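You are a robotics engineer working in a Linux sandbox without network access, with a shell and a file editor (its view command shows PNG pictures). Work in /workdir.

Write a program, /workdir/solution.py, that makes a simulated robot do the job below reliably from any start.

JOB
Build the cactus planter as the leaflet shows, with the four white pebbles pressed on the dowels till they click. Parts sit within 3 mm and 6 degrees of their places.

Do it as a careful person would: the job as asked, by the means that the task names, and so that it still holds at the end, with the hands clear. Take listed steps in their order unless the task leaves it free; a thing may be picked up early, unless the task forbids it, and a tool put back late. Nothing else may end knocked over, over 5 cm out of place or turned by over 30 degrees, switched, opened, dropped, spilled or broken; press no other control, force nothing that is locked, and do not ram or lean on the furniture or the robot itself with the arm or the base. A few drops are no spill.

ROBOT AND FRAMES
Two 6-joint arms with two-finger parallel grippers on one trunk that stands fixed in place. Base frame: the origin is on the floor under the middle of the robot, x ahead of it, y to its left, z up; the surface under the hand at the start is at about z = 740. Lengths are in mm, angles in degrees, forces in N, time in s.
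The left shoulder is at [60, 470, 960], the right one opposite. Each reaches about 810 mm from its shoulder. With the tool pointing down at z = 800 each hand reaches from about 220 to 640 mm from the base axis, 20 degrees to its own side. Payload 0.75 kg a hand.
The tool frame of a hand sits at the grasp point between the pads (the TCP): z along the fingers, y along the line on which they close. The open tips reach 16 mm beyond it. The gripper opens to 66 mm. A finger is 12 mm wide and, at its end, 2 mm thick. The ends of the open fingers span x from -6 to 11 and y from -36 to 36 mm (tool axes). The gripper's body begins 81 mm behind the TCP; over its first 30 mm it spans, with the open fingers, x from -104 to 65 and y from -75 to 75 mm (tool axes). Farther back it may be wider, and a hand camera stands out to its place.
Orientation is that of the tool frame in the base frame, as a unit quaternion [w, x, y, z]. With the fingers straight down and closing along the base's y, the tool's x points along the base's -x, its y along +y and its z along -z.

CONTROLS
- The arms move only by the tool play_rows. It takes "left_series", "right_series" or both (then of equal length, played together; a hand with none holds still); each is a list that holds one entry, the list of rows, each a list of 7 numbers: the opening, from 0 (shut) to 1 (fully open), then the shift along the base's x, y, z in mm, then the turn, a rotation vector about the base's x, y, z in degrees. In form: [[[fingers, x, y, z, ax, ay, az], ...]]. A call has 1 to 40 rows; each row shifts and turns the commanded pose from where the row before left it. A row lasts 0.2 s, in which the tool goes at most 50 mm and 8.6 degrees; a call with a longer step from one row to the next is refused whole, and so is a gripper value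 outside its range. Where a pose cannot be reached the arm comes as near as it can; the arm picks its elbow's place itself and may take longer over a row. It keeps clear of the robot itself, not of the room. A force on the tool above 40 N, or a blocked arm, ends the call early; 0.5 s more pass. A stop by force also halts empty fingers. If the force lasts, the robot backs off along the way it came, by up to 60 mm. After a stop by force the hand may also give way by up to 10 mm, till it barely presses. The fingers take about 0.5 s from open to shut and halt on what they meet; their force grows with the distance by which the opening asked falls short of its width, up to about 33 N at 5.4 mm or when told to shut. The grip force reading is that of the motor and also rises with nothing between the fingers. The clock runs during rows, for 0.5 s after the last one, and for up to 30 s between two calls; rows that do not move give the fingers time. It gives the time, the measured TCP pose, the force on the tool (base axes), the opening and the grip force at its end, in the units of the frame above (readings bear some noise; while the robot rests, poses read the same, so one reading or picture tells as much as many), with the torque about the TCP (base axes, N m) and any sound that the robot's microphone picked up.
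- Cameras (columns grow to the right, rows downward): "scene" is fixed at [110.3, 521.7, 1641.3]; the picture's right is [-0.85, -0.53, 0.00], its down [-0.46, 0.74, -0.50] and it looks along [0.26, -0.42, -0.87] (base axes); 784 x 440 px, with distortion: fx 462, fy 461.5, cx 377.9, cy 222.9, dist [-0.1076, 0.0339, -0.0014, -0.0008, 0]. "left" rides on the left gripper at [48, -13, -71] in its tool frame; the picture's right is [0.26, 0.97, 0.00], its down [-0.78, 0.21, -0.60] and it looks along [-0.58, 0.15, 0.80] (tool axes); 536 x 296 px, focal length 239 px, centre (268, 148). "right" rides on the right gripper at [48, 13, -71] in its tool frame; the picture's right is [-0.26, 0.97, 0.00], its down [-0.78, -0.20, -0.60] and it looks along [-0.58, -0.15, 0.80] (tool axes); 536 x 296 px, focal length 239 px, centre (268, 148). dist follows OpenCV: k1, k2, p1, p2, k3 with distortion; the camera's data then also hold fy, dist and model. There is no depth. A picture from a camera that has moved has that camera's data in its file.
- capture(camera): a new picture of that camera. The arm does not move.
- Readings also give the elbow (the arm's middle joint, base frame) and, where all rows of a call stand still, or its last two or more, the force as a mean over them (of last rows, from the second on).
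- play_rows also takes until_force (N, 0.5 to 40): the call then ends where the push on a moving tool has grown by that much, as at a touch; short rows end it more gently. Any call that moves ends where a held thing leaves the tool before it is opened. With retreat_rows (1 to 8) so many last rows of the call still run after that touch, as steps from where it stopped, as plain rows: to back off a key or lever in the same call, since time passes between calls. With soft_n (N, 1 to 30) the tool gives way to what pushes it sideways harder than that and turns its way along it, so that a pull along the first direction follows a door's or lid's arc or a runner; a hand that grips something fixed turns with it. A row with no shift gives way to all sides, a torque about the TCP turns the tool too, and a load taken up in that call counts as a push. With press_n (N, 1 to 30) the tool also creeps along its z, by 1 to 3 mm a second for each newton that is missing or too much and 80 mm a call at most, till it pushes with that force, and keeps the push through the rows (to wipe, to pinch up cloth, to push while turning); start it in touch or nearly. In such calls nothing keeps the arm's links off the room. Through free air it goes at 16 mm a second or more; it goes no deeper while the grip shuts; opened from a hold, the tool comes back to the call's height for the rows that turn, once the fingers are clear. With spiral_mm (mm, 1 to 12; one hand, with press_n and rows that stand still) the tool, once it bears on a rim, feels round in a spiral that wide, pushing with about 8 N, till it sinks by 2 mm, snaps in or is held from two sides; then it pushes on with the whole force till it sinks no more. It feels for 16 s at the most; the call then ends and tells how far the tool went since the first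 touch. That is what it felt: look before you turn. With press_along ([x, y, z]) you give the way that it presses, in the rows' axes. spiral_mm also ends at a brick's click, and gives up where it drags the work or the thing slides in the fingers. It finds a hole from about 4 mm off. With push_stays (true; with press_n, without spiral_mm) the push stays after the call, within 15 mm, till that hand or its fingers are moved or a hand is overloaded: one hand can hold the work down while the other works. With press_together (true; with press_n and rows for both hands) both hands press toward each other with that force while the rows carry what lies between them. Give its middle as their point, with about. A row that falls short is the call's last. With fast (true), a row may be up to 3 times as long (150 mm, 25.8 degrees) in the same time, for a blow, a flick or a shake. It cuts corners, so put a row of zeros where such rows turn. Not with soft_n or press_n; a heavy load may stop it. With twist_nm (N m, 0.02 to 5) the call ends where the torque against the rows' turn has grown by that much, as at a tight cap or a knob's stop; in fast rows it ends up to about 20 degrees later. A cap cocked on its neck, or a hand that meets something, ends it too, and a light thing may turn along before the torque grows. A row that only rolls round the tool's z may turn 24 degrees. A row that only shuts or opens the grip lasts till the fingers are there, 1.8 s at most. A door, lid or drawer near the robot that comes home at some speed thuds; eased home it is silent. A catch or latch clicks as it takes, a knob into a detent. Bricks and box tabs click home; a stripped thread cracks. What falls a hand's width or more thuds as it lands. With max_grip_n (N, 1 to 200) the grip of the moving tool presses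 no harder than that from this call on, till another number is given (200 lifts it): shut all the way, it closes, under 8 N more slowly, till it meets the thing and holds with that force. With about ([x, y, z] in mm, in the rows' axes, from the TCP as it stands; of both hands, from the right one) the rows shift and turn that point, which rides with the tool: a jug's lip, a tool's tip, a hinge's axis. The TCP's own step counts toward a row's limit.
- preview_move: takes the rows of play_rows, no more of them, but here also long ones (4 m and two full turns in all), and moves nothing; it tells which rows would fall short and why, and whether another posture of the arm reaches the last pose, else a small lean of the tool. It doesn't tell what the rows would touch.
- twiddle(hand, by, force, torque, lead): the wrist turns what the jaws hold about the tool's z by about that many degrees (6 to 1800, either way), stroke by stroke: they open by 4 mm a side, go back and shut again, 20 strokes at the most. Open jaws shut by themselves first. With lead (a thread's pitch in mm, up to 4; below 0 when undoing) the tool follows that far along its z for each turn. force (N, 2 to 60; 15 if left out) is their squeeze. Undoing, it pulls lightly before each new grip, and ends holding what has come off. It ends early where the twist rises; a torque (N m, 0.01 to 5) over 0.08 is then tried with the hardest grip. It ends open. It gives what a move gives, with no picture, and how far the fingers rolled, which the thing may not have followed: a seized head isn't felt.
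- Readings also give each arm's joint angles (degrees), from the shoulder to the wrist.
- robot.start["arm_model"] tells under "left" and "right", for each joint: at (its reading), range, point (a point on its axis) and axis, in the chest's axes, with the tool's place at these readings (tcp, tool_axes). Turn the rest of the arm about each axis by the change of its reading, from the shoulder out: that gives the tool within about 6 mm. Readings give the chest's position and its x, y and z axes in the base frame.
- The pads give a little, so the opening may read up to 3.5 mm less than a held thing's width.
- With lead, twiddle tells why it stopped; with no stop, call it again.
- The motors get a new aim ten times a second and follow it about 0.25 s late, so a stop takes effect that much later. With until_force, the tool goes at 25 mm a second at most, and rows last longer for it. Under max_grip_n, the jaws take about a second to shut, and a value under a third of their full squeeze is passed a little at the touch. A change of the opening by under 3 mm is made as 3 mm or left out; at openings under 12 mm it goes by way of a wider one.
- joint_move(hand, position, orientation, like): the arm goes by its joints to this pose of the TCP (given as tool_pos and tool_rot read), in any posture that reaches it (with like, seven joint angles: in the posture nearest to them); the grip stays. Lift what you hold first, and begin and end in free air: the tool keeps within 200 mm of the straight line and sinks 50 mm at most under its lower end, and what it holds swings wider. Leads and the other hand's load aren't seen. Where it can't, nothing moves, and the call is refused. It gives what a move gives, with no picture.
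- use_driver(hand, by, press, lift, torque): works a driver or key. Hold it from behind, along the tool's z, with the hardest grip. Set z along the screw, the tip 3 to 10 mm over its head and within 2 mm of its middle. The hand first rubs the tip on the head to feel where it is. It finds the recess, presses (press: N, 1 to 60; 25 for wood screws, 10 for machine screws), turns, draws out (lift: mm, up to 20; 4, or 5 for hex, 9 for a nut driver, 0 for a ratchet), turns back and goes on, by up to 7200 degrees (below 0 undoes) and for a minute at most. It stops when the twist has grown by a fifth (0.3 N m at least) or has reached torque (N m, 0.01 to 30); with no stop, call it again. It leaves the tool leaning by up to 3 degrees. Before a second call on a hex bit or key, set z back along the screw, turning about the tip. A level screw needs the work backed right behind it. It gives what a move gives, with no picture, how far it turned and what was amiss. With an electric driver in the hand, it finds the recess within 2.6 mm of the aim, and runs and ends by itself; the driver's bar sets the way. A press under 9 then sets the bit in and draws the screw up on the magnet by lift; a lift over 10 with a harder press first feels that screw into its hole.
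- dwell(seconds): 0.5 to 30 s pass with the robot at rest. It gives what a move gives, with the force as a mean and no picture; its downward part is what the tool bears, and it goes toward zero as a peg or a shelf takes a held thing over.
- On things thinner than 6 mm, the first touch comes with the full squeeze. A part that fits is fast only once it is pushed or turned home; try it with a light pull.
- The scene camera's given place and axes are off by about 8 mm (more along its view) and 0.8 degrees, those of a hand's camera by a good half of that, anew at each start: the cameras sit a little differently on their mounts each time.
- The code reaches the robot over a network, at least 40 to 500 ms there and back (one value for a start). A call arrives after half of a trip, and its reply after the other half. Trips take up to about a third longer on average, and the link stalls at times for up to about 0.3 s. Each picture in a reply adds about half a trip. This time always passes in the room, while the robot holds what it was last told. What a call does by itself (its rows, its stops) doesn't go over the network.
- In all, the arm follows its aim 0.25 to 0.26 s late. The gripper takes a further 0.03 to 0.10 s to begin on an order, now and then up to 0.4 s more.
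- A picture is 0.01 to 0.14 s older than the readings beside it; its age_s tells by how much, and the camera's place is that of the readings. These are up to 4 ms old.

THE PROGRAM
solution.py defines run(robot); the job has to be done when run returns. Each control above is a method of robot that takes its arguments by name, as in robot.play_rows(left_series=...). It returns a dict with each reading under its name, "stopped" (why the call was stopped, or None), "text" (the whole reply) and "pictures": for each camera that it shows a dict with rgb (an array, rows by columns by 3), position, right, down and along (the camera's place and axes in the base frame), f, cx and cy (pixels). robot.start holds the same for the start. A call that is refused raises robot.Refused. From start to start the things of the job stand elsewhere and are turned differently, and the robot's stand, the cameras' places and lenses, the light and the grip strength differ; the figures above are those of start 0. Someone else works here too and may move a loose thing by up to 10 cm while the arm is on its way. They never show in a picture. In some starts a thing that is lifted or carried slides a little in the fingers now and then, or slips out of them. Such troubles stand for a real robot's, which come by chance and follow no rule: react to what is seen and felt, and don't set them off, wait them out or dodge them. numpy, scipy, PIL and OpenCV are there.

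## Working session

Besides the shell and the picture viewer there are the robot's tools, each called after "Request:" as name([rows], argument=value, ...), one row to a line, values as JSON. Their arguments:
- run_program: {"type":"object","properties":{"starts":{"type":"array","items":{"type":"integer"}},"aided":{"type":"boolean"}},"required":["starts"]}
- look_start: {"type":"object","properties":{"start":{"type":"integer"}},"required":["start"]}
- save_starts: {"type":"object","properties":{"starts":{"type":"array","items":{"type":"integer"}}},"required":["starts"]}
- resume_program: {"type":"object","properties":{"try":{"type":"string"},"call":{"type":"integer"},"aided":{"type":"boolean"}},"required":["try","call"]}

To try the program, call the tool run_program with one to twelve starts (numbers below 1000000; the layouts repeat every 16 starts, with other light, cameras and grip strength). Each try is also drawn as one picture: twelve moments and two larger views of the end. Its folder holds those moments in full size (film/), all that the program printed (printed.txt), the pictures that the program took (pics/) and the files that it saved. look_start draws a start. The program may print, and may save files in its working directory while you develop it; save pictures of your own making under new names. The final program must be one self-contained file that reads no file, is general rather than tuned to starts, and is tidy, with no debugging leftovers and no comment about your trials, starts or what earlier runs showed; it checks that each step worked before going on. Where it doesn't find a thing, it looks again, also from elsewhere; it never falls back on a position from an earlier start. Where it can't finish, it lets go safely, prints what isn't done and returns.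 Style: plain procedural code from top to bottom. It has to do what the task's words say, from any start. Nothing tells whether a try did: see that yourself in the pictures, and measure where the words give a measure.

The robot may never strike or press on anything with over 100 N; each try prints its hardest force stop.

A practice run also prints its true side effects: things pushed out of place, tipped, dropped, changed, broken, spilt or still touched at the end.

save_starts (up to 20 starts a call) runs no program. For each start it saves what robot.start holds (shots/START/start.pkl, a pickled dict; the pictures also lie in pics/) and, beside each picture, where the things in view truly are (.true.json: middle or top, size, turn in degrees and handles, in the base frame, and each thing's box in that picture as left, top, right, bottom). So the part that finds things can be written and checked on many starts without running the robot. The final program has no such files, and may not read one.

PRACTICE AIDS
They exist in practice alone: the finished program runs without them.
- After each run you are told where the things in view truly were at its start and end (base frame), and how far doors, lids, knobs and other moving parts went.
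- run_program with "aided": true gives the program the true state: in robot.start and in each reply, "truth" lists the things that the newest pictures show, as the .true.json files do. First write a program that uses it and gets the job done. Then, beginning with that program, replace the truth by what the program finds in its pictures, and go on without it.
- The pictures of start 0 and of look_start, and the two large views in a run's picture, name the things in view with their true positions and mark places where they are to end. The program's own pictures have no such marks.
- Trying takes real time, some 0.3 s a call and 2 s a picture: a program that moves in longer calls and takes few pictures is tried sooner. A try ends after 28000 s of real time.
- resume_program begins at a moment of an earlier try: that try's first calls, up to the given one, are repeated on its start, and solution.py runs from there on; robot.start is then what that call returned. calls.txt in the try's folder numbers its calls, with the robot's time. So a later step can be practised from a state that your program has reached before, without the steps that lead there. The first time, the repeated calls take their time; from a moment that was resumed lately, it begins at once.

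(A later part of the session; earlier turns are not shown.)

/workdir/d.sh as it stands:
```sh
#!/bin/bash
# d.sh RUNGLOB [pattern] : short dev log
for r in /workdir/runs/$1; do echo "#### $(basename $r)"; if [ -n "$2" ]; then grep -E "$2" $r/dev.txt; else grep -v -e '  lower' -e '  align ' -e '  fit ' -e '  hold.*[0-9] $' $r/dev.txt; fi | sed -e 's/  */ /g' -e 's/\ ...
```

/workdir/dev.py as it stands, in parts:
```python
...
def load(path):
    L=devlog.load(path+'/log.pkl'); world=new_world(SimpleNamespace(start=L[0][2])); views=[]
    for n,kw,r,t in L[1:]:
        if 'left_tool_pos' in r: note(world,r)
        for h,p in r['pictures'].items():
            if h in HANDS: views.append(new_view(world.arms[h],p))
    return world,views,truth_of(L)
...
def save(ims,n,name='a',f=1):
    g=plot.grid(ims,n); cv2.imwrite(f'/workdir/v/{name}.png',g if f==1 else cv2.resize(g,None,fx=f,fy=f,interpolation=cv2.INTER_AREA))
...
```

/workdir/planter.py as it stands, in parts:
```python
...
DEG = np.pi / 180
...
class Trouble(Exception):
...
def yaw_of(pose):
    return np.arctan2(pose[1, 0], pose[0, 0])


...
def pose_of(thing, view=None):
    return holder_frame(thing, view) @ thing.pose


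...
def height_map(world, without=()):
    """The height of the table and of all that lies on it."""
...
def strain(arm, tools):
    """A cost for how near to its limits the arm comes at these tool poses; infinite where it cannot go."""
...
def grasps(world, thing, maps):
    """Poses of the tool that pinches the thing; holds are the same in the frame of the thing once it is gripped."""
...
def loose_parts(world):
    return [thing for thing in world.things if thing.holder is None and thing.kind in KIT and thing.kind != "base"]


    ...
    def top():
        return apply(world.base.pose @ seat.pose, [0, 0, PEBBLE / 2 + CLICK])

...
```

```bash
cd /workdir; cat layouts.py | head -30; ls runs/026_start79/state_* runs/026_start74/state_* runs/026_start75/state_* | tr '\n' ' '; ./d.sh 026_start79 'TROUBLE|survey|take|move part' | tail -12
```

```text
from dev import *
COL={'slat board':(230,200,150),'cactus board':(230,200,150),'base':(40,120,220),'long slat':(40,40,40),'short slat':(40,40,220),'pebble':(160,160,160),'bed':(120,120,120),'round cactus':(80,220,150),'tall cactus':(30,120,30),'flat cactus':(150,170,20)}
def px(p,s=.36): p=np.atleast_2d(p); return np.c_[(560-p[:,1])*s,(760-p[:,0])*s].round().astype(np.int32)
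def top(items,title='',s=.36,extra=()):
    im=np.full((int(560*s),int(1140*s),3),255,np.uint8)
    for y in(470,-470):
        for r,c in((596,(0,170,0)),(690,(0,0,255))): cv2.circle(im,tuple(px([60,y],s)[0].tolist()),int(r*s),c,1,cv2.LINE_AA)
    for k,p in sorted(items,key=lambda kp:kp[1][2,3]-20*('board' in kp[0])):
        for pc in SHAPES[k]:
            cv2.fillConvexPoly(im,cv2.convexHull(px(apply(p,pc.corners),s)),COL[k] if pc is SHAPES[k][0] else (0,0,0),cv2.LINE_AA)
    for k,p in extra: cv2.polylines(im,[cv2.convexHull(px(apply(p,SHAPES[k][0].corners),s))],True,(255,0,255),1,cv2.LINE_AA)
    cv2.putText(im,title,(3,14),0,.5,(0,0,0)); cv2.rectangle(im,(0,0),im.shape[1::-1],(0,0,0),2)
    return im
if __name__=='__main__':
    ims=[]
    for s in range(32,48):
        T=truth_of(devlog.load(glob.glob(f'runs/00[78]_start{s}')[0]+'/log.pkl')); ims.append(top([true_pose(t) for t in T],str(s%16)))
    save(ims,4)
runs/026_start74/state_1037.pkl runs/026_start74/state_1099.pkl runs/026_start74/state_218.pkl runs/026_start74/state_257.pkl runs/026_start74/state_293.pkl runs/026_start74/state_355.pkl runs/026_start74/state_417.pkl runs/026_start74/state_479.pkl runs/026_start74/state_541.pkl runs/026_start74/state_603.pkl runs/026_start74/state_665.pkl runs/026_start74/state_727.pkl runs/026_start74/state_789.pkl runs/026_start74/state_851.pkl runs/026_start74/state_913.pkl runs/026_start74/state_975.pkl runs/026_start75/state_1007.pkl runs/026_start75/state_1069.pkl runs/026_start75/state_1131.pkl runs/026_start75/state_244.pkl runs/026_start75/state_286.pkl runs/026_start75/state_325.pkl runs/026_start75/state_387.pkl runs/026_start75/state_449.pkl runs/026_start75/state_511.pkl runs/026_start75/state_573.pkl runs/026_start75/state_635.pkl runs/026_start75/state_697.pkl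 runs/026_start75/state_759.pkl runs/026_start75/state_821.pkl runs/026_start75/state_883.pkl runs/026_start75/state_945.pkl runs/026_start79/state_1060.pkl runs/026_start79/state_116.pkl runs/026_start79/state_156.pkl runs/026_start79/state_192.pkl runs/026_start79/state_254.pkl runs/026_start79/state_316.pkl runs/026_start79/state_378.pkl runs/026_start79/state_440.pkl runs/026_start79/state_502.pkl runs/026_start79/state_564.pkl runs/026_start79/state_626.pkl runs/026_start79/state_688.pkl runs/026_start79/state_750.pkl runs/026_start79/state_812.pkl runs/026_start79/state_874.pkl runs/026_start79/state_936.pkl runs/026_start79/state_998.pkl survey 874 emptied [] missing []
move part short slat
TROUBLE 874 the short slat is out of reach
survey 936 emptied [] missing []
move part short slat
TROUBLE 936 the short slat is out of reach
survey 998 emptied [] missing []
move part short slat
TROUBLE 998 the short slat is out of reach
survey 1060 emptied [] missing []
move part short slat
TROUBLE 1060 the short slat is out of reach
```

```bash
cd /workdir; cat > t20.py <<'E'
from dev import *
import planter,layouts; planter.say=lambda *a:0
ims=[]
for run,n in (('026_start79',192),('026_start79',254),('026_start74',293),('026_start75',325)):
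    w=pickle.load(open(f'runs/{run}/state_{n}.pkl','rb'))
    ims.append(layouts.top([(t.kind,pose_of(t)) for t in w.things],run,s=.6))
    for t in loose_parts(w):
        if t.kind!='short slat': continue
        maps=height_map(w,[t]),height_map(w); o=grasps(w,t,maps)
        print(run,t.pose[:3,3].round(),'yaw %.0f'%(yaw_of(t.pose)/DEG),'up',t.pose[2,:3],'finite',np.isfinite(o.costs).sum(),[(h,np.isfinite(strain(a,o.tools)).sum(),(o.costs+strain(a,o.tools)).min().round(1)) for h,a in w.arms.items()])
save(ims,2)
E
python t20.py
```

```text
026_start79 [370. 158. 754.] yaw 28 up [0.01 0.01 1.  ] finite 66 [('left', np.int64(90), np.float64(0.3)), ('right', np.int64(2), np.float64(6.7))]
026_start79 [603. 246. 750.] yaw 85 up [0.   0.42 0.91] finite 78 [('left', np.int64(0), np.float64(inf)), ('right', np.int64(0), np.float64(inf))]
026_start79 [370. 158. 754.] yaw 28 up [ 0. -0.  1.] finite 64 [('left', np.int64(90), np.float64(0.4)), ('right', np.int64(2), np.float64(inf))]
026_start79 [603. 246. 750.] yaw 85 up [0.   0.42 0.91] finite 77 [('left', np.int64(0), np.float64(inf)), ('right', np.int64(0), np.float64(inf))]
026_start74 [460. 432. 747.] yaw 22 up [0. 0. 1.] finite 46 [('left', np.int64(85), np.float64(0.0)), ('right', np.int64(0), np.float64(inf))]
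026_start74 [635. 112. 746.] yaw 83 up [ 0.   -0.01  1.  ] finite 81 [('left', np.int64(0), np.float64(inf)), ('right', np.int64(0), np.float64(inf))]
026_start75 [ 347. -146.  747.] yaw 130 up [-0.  0.  1.] finite 43 [('left', np.int64(21), np.float64(4.4)), ('right', np.int64(90), np.float64(0.0))]
026_start75 [652.  82. 746.] yaw 114 up [-0. -0.  1.] finite 80 [('left', np.int64(0), np.float64(inf)), ('right', np.int64(0), np.float64(inf))]
```

View /workdir/v/a.png

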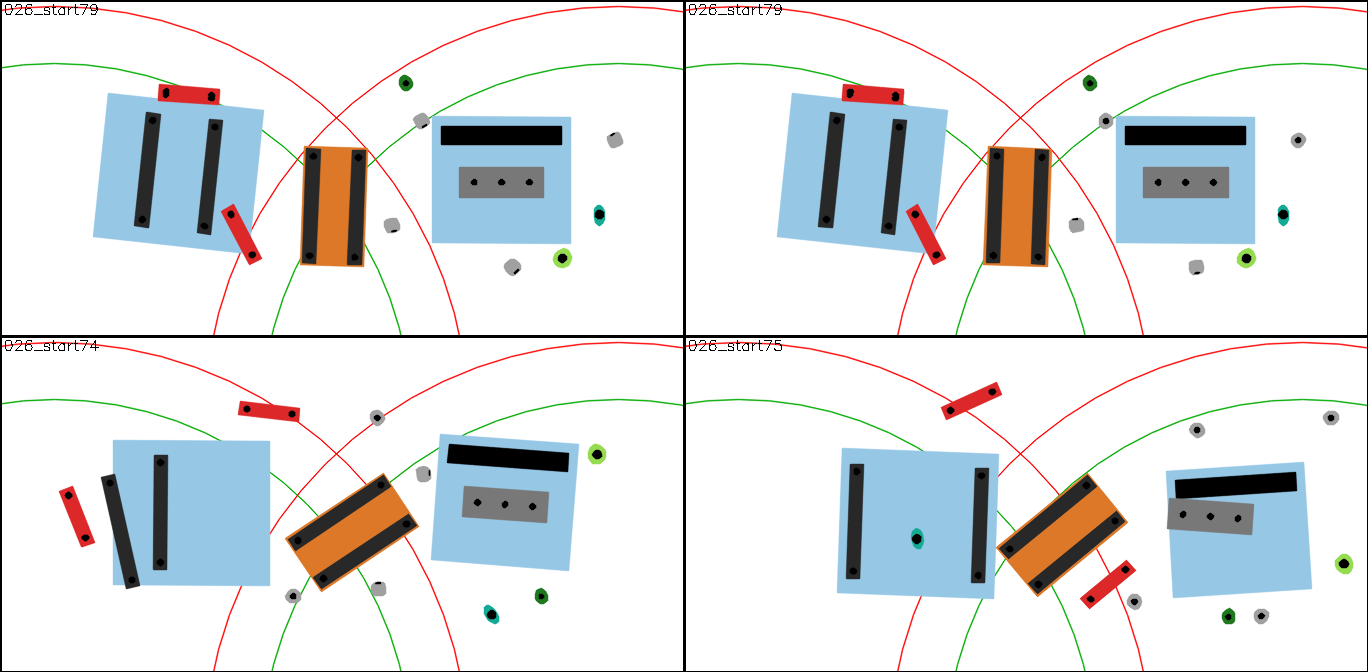

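```bash
cd /workdir; ./d.sh '026*' '> (aligned|FAILED|SEATED|CHECKED).* bed|take bed|SLID bed' | cut -c1-130
```

```text
#### 026_start72
take bed right cost 3.77
 > aligned 1208 bed true-mine [-1.7 -2.5 3.5] z 828.0 tilt 3 /4 dyaw 0 
 > FAILED 1213 bed true-mine [-0.8 -3.3 4.] z 827.0 tilt 4 /4 dyaw -0 
 SLID bed 1 0.92 0.96 [-0.45 1.2 -0.16] [0.06 0.17 0.47]
 > aligned 1227 bed true-mine [-0.5 -2.8 4.] z 828.0 tilt 4 /3 dyaw -0 
 > FAILED 1232 bed true-mine [-0.2 -3.2 4.4] z 827.0 tilt 4 /3 dyaw -0 
 > aligned 1240 bed true-mine [0. -2.6 4.1] z 827.0 tilt 4 /3 dyaw 0 
 SLID bed 1 0.58 0.98 [0.23 6.44 -0.17] [2.06 -0.09 1.5]
 > FAILED 1254 bed true-mine [-1.1 -3.7 5.4] z 808.0 tilt 8 /7 dyaw 0 
take bed right cost 3.39
 SLID bed 1 0.93 0.98 [-0.35 0.54 -0.15] [-0.06 0.24 0.48]
 > aligned 1298 bed true-mine [0.4 -3.1 3.4] z 826.0 tilt 3 /3 dyaw 0 
 > FAILED 1303 bed true-mine [-0.9 -2.5 3.9] z 827.0 tilt 4 /4 dyaw 0 
 > aligned 1316 bed true-mine [-0.7 -2.3 4.6] z 831.0 tilt 4 /4 dyaw 0 
 SLID bed 1 0.42 0.97 [0.63 1.23 0.42] [3.31 -0.09 -3.48]
 > SEATED 1345 bed true-mine [-1.4 -3.2 4.9] z 788.0 tilt 5 /4 dyaw -0 
#### 026_start73
take bed right cost 0.11
 SLID bed 1 0.19 0.94 [-0.1 1.5 0.02] [-0.45 0.14 6.72]
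 > aligned 588 bed true-mine [-2.1 -0.9 1.1] z 823.0 tilt 1 /1 dyaw 0 
 SLID bed 1 0.37 0.51 [-0.06 3.9 0.97] [-0.47 1.14 -2.37]
 SLID bed 44 0.51 0.74 [-0.81 9.66 -1.29] [6.1 -0.67 -9.39]
 > FAILED 614 bed true-mine [0.6 -0.6 1.6] z 797.0 tilt 11 /14 dyaw 0 
 SLID bed 1 0.7 0.93 [-0.52 -2.45 0.33] [-0.22 -0.12 -2.09]
 > aligned 627 bed true-mine [-1.3 0.2 0.1] z 827.0 tilt 0 /0 dyaw 0 
 SLID bed 1 0.23 0.45 [-0.09 2.11 1.29] [-2.52 0.06 -0.44]
 SLID bed 44 0.45 0.98 [0.01 8.96 -1.29] [4.2 -0.23 -0.32]
 > FAILED 643 bed true-mine [0.3 -0.8 0.9] z 797.0 tilt 11 /11 dyaw 1 
 > aligned 651 bed true-mine [-1.2 -2. 0.8] z 823.0 tilt 0 /0 dyaw 0 
 SLID bed 1 0.33 0.38 [-0.1 6.54 0.97] [-1.17 0.32 0.45]
 SLID bed 44 0.38 0.96 [0.04 4.38 -0.82] [3.12 -0.25 -2.26]
 > FAILED 668 bed true-mine [-0.2 -1.2 0.6] z 797.0 tilt 11 /11 dyaw 0 
take bed right cost 0.08
 SLID bed 1 0.34 0.95 [-0.32 0.57 -0.04] [0.49 0.19 2.44]
take bed right cost 0.11
 SLID bed 1 0.29 0.94 [-0.28 0.85 -0.03] [0.54 0.25 3.29]
 SLID bed 1 0.3 0.91 [-0.37 0.52 -0.09] [0.16 0.13 2.83]
 > aligned 811 bed true-mine [-2.1 -0.4 0.4] z 824.0 tilt 1 /1 dyaw 0 
 > SEATED 827 bed true-mine [-1.6 0.8 1.] z 784.0 tilt 0 /0 dyaw 0 
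#### 026_start74
#### 026_start75
#### 026_start76
take bed right cost 0.03
 > aligned 642 bed true-mine [2.2 -1.8 0.8] z 828.0 tilt 1 /0 dyaw -0 
 > SEATED 657 bed true-mine [1. -0.9 1.1] z 784.0 tilt 0 /0 dyaw -0 
 > CHECKED 823 bed true-mine [0.5 -1. 0.8] z 784.0 tilt 0 /0 dyaw 0 
take bed right cost 0.04
 > CHECKED 846 bed true-mine [0.3 -0.9 0.4] z 784.0 tilt 0 /0 dyaw 0 
#### 026_start77
take bed right cost 0.6
 SLID bed 1 0.89 0.95 [0.46 0.41 0.02] [0.43 -0.04 -0.46]
 > aligned 1147 bed true-mine [-0.8 -0.9 0.2] z 827.0 tilt 0 /1 dyaw -0 
 SLID bed 1 0.79 0.95 [0.1 -1.43 -0.22] [-0.74 -0.16 0.84]
 > SEATED 1161 bed true-mine [-0.3 0.2 0.9] z 784.0 tilt 0 /0 dyaw 0 
 > CHECKED 1301 bed true-mine [-0.8 -0.6 0.6] z 784.0 tilt 0 /0 dyaw 0 
take bed left cost 0.14
 > CHECKED 1323 bed true-mine [-0.6 0.7 1.] z 784.0 tilt 0 /0 dyaw -0 
#### 026_start78
take bed right cost 0.43
 > aligned 622 bed true-mine [-1.5 1.7 -0.] z 827.0 tilt 0 /0 dyaw -0 
 > SEATED 640 bed true-mine [0.1 0.7 1.] z 784.0 tilt 0 /0 dyaw 1 
 > CHECKED 832 bed true-mine [-0.1 0.5 0.8] z 784.0 tilt 0 /0 dyaw 0 
take bed left cost 0.69
 > CHECKED 855 bed true-mine [0.2 -0.4 1.] z 784.0 tilt 0 /0 dyaw 0 
#### 026_start79
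#### 026_start80
take bed right cost 0.83
 > aligned 558 bed true-mine [0.7 1.8 1.2] z 825.0 tilt 0 /0 dyaw -1 
 > SEATED 574 bed true-mine [0.3 1. 0.9] z 784.0 tilt 0 /0 dyaw -1 
 > CHECKED 750 bed true-mine [0.6 0.3 0.6] z 784.0 tilt 0 /0 dyaw 0 
take bed left cost 0.42
#### 026_start81
take bed right cost 0.04
 > aligned 741 bed true-mine [1.2 -2.1 -0.1] z 825.0 tilt 1 /0 dyaw -1 
 > SEATED 758 bed true-mine [1.3 -0.7 0.9] z 784.0 tilt 0 /0 dyaw -1 
 > CHECKED 927 bed true-mine [1.2 -0.3 0.7] z 784.0 tilt 0 /0 dyaw 0 
#### 026_start82
take bed right cost 0.64
 > aligned 583 bed true-mine [1.2 0.6 -0.2] z 824.0 tilt 1 /0 dyaw 1 
 > SEATED 601 bed true-mine [0.6 -0.2 0.9] z 784.0 tilt 0 /0 dyaw -0 
 > CHECKED 745 bed true-mine [0.4 -0. 0.7] z 784.0 tilt 0 /0 dyaw 0 
#### 026_start85
take bed right cost 1.11
 SLID bed 1 0.19 0.89 [0.26 0.69 -0.15] [-0.11 -0.08 5.63]
 > aligned 661 bed true-mine [0.3 -1.5 -0.] z 827.0 tilt 1 /0 dyaw 0 
 > SEATED 679 bed true-mine [-0.8 -0. 1.] z 784.0 tilt 0 /0 dyaw -0 
```

```bash
cd /workdir; ./d.sh '026*' '> (gripped|FAILED|SEATED|CHECKED).* cactus|TROUBLE.*cactus| off |no way' | cut -c1-120 | grep -v -e gripped
```

```text
#### 026_start72
 no way with this hold
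#### 026_start73
 no way with this hold
 > FAILED 943 tall cactus true-mine [-3. -0.3 3.] z 845.0 tilt 2 /1 dyaw -18 
 > FAILED 963 tall cactus true-mine [-2.8 -0. 1.8] z 845.0 tilt 1 /1 dyaw -16 
 > FAILED 977 tall cactus true-mine [-2.6 0.2 2.3] z 846.0 tilt 2 /1 dyaw -14 
 > FAILED 991 tall cactus true-mine [-2.9 0.2 1.7] z 845.0 tilt 1 /1 dyaw -13 
 > FAILED 1010 tall cactus true-mine [-3.7 -0. 1.6] z 845.0 tilt 2 /1 dyaw -12 
 > SEATED 1030 tall cactus true-mine [-0.6 -0.9 0.2] z 829.0 tilt 0 /0 dyaw -10 
 > SEATED 1070 round cactus true-mine [-0.2 0.5 0.4] z 819.0 tilt 0 /1 dyaw 0 
 > FAILED 1108 flat cactus true-mine [-0.5 2. 1.2] z 841.0 tilt 1 /1 dyaw -0 
 > SEATED 1134 flat cactus true-mine [0.4 1.1 0.6] z 825.0 tilt 0 /1 dyaw 2 
 > CHECKED 1140 flat cactus true-mine [-0.5 -0. 0.9] z 825.0 tilt 0 /1 dyaw -0 
 off 0.31 [0.66 -0.82 -0.19]
 > CHECKED 1146 tall cactus true-mine [0. -1. -0.1] z 829.0 tilt 0 /1 dyaw 38 
 off -48.15 [-0.26 -0.24 0.3]
TROUBLE 1179 the tall cactus has left its seat
#### 026_start74
#### 026_start75
#### 026_start76
 > SEATED 693 tall cactus true-mine [-0.2 -0.6 0.2] z 829.0 tilt 0 /0 dyaw 6 
 > SEATED 733 flat cactus true-mine [-0.1 -0. 0.7] z 825.0 tilt 0 /0 dyaw -1 
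 > SEATED 770 round cactus true-mine [0.3 -0.4 0.3] z 819.0 tilt 0 /1 dyaw 1 
 > CHECKED 776 flat cactus true-mine [-0.1 -0.5 0.7] z 825.0 tilt 0 /0 dyaw 2 
 off -3.23 [-0.77 -0.69 0.04]
 > CHECKED 782 tall cactus true-mine [-0.1 -1.3 0.] z 829.0 tilt 0 /1 dyaw 7 
 off -0.02 [-0.47 0.2 0.24]
 > CHECKED 788 round cactus true-mine [0.1 -0.5 0.9] z 819.0 tilt 0 /0 dyaw 5 
 off -4.55 [-0.29 -0.4 -0.65]
 > CHECKED 817 round cactus true-mine [0.2 -0.4 0.8] z 819.0 tilt 0 /0 dyaw 3 
 off 0.89 [-0.48 0.65 -0.57]
 off -0.13 [2.32 0.65 0.23]
 off -0.07 [0.95 -0.68 0.61]
#### 026_start77
 > SEATED 1199 flat cactus true-mine [-1.2 -0.8 0.6] z 825.0 tilt 0 /1 dyaw -2 
 > SEATED 1236 round cactus true-mine [-0.3 -0.3 0.5] z 819.0 tilt 0 /0 dyaw -3 
 > SEATED 1276 tall cactus true-mine [0.5 -1.2 0.2] z 829.0 tilt 0 /1 dyaw -1 
 > CHECKED 1282 flat cactus true-mine [0.6 -0.9 0.8] z 825.0 tilt 0 /1 dyaw 1 
 off -1.34 [-1.12 0.07 -0.02]
 > CHECKED 1288 tall cactus true-mine [-0.4 -0.5 -0.1] z 829.0 tilt 0 /1 dyaw 2 
 off -1.91 [-0.63 -0.36 0.34]
 > CHECKED 1295 round cactus true-mine [-1. -0.4 0.8] z 819.0 tilt 0 /0 dyaw -5 
 off 2.81 [-0.37 0.4 -0.55]
 off -0.11 [-1.29 -1.75 0.37]
 off 0.07 [-0.47 0.97 0.04]
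#### 026_start78
 > FAILED 673 tall cactus true-mine [0.2 2. 0.5] z 845.0 tilt 2 /1 dyaw -2 
 > FAILED 690 tall cactus true-mine [-0.5 1.8 1.6] z 846.0 tilt 2 /1 dyaw -4 
 > SEATED 708 tall cactus true-mine [0.9 1.2 0.3] z 829.0 tilt 0 /0 dyaw -4 
 > SEATED 747 flat cactus true-mine [-0.5 0.8 0.7] z 825.0 tilt 0 /0 dyaw 2 
 > SEATED 784 round cactus true-mine [0.5 1.7 0.5] z 819.0 tilt 0 /0 dyaw 1 
 > CHECKED 790 flat cactus true-mine [-0.4 0.5 0.7] z 825.0 tilt 0 /0 dyaw 1 
 off 0.56 [0.54 -0.65 0.04]
 > CHECKED 796 tall cactus true-mine [-0.2 -0.1 0.3] z 829.0 tilt 0 /0 dyaw 5 
 off -8.7 [-0.67 -0.37 -0.01]
 > CHECKED 820 tall cactus true-mine [-0.3 1.3 0.] z 829.0 tilt 0 /1 dyaw 3 
 off 1.9 [-0.75 -0.22 0.25]
 > CHECKED 826 round cactus true-mine [0. 0.2 1.] z 819.0 tilt 0 /0 dyaw 3 
 off -1.34 [-0.59 -0.04 -0.78]
 off -0.05 [-0.94 2.54 0.16]
 off -0.16 [1.16 0.18 0.04]
#### 026_start79
#### 026_start80
 > SEATED 624 tall cactus true-mine [-0.8 -4. -0.] z 829.0 tilt 0 /0 dyaw 4 
 > SEATED 668 flat cactus true-mine [1. -0.4 0.9] z 825.0 tilt 0 /0 dyaw -1 
 > SEATED 703 round cactus true-mine [2.1 -0.1 0.9] z 819.0 tilt 0 /1 dyaw -4 
 > CHECKED 709 flat cactus true-mine [1.8 -1.2 0.6] z 825.0 tilt 0 /1 dyaw 4 
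 off -2.66 [-0.19 -0.14 0.1]
 > CHECKED 715 tall cactus true-mine [0.7 -0.1 -0.4] z 829.0 tilt 0 /0 dyaw -2 
 off -12.64 [0.14 -0.27 0.62]
 > CHECKED 737 tall cactus true-mine [1.3 0.3 -0.4] z 829.0 tilt 0 /0 dyaw -5 
 off 2.78 [0.06 -0.52 0.69]
 > CHECKED 744 round cactus true-mine [1.2 -0. 0.8] z 819.0 tilt 0 /0 dyaw 0 
 off -4.09 [-0.04 -0.5 -0.52]
 off -0.05 [2.49 -1.17 0.36]
TROUBLE 862 a tall cactus is not to be seen
TROUBLE 924 a tall cactus is not to be seen
TROUBLE 986 a tall cactus is not to be seen
TROUBLE 1048 a tall cactus is not to be seen
TROUBLE 1116 a tall cactus is not to be seen
TROUBLE 1178 a tall cactus is not to be seen
#### 026_start81
 > SEATED 799 flat cactus true-mine [0.7 0.1 0.7] z 825.0 tilt 0 /1 dyaw 1 
 > SEATED 837 round cactus true-mine [0.8 -1. 0.2] z 819.0 tilt 0 /0 dyaw 0 
 > SEATED 877 tall cactus true-mine [0.7 0.3 0.2] z 829.0 tilt 0 /0 dyaw 5 
 > CHECKED 883 flat cactus true-mine [0.2 -0.4 0.5] z 825.0 tilt 0 /0 dyaw 0 
 off 1.58 [0.25 0.09 0.28]
 > CHECKED 889 tall cactus true-mine [0.9 -0.3 -0.1] z 829.0 tilt 0 /0 dyaw 0 
 off 4.6 [0.11 0.34 0.39]
 > CHECKED 915 tall cactus true-mine [1. -0.5 -0.2] z 829.0 tilt 0 /0 dyaw 2 
 off -0.97 [0.61 0.23 0.43]
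 > CHECKED 921 round cactus true-mine [0.9 -0.1 0.6] z 819.0 tilt 0 /0 dyaw 3 
 off -2.9 [-0.64 0.65 -0.38]
 off -0.01 [1.03 0.69 0.29]
#### 026_start82
 > SEATED 643 flat cactus true-mine [2. 0.4 0.5] z 825.0 tilt 0 /0 dyaw 1 
 > SEATED 682 round cactus true-mine [1.1 0.2 0.4] z 819.0 tilt 0 /0 dyaw 2 
 > SEATED 721 tall cactus true-mine [-0.7 -0.5 0.4] z 829.0 tilt 0 /1 dyaw -5 
 > CHECKED 727 flat cactus true-mine [0.8 -0.1 1.] z 825.0 tilt 0 /0 dyaw -0 
 off 0.99 [-0.86 0. -0.21]
 > CHECKED 733 tall cactus true-mine [-0.1 -0.4 -0.] z 829.0 tilt 0 /1 dyaw -2 
 off -3.58 [-0.26 0.43 0.25]
 > CHECKED 739 round cactus true-mine [1.4 0.1 0.7] z 819.0 tilt 0 /1 dyaw 2 
 off -1.15 [-0.37 0.43 -0.48]
 off -0.09 [1.11 1.37 0.31]
#### 026_start85
 > SEATED 723 round cactus true-mine [0.6 -2.2 0.3] z 819.0 tilt 0 /0 dyaw -1 
TROUBLE 825 the flat cactus is not where it was
TROUBLE 904 the flat cactus is out of reach
TROUBLE 985 the flat cactus is not where it was
TROUBLE 1061 the flat cactus is not where it was
TROUBLE 1133 the flat cactus is not where it was
 > SEATED 1356 flat cactus true-mine [-1.3 0.4 0.8] z 825.0 tilt 0 /0 dyaw 1 
 > SEATED 1394 tall cactus true-mine [0.3 -1.2 0.] z 829.0 tilt 0 /0 dyaw -2 
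```

```bash
cd /workdir; for r in 72 85; do echo == $r; grep -n -B14 'flat cactus was not gripped' runs/026_start$r/dev.txt | sed -e 's/  */ /g' | cut -c1-170 | head -32; done
```

```text
== 72
1182- fit 1345 base [0. 0.] [ 0. 0. 0.14 1.37 2.13 -0.1 ] [0.58 0.58]
1183- fit 1345 bed [809.4 0.96] [ 0.02 -0.02 0.31 0.54 0.3 0.09] [0.58 0.58]
1184- > SEATED 1345 bed true-mine [-1.4 -3.2 4.9] z 788.0 tilt 5 /4 dyaw -0 
1185- there bed 809.4 0.96
1186-=== state 1345 t 2451.8
1187- fits [0.78 0.14] [ 238.78 -202.43]
1188- recognise flat cactus 0.78 [ 594.05 -280.15 776.14] 1.37
1189-take flat cactus right cost 8.29
1190- fit 1353 flat cactus [243.46 0.88] [ 0.01 0.02 0.69 0.29 0.29 -0.08] [0.88 0.87]
1191- fit 1355 flat cactus [196.31 0.95] [ 0.01 0.01 0.05 0.17 -0.18 -0.01] [0.95 0.95]
1192- align [-0.48 0.15 -0.24] [ 0.41 -0.56 -8.47]
1193- align [-0.37 0.37 -0.35] [-0.3 -0.36 -4.47]
1194- align [-0.11 0.51 0.02] [-1.01 0.51 0.6 ]
1195- grip 17.4 of 26.8 tilt 43.34 joints [ 4.89 58.06 59.84 49.45 70.63 -111.98]
1196:TROUBLE 1361 the flat cactus was not gripped
== 85
627- there? close round cactus 609.56 0.81
628-=== state 729 t 1355.6
629- fits [0.82] [215.52]
630- recognise flat cactus 0.82 [ 589.38 -355.13 776.3 ] 0.55
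631-take flat cactus right cost 1.2
632- fit 737 flat cactus [164.08 0.8 ] [-0.02 -0. -1.25 -0.08 0.72 -0.02] [0.8 0.8]
633- fit 739 flat cactus [168.32 0.82] [-0.03 0.01 -0.29 0.07 -0.04 -0.02] [0.82 0.82]
634- align [ 1.17 -9.69 -35.33] [ -4.76 15.04 -20.09]
635- align [ -8.45 -2.22 -16.53] [ -1.4 10. -12.45]
636- align [-13.2 0.86 -7.4 ] [ 1.39 7.17 -5.38]
637- align [-15.85 2.55 -3.44] [ 0.11 2.1 -4.96]
638- align [-16.93 3.86 -1.69] [-1.81 0.17 -5.18]
639- align [-17.1 3.72 -0.74] [-0.1 0.61 -0.14]
640- grip 0.0 of 19.07 tilt 28.0 joints [ 13.41 37.55 94.4 -13.8 23.94 60.9 ]
641:TROUBLE 750 the flat cactus was not gripped
```

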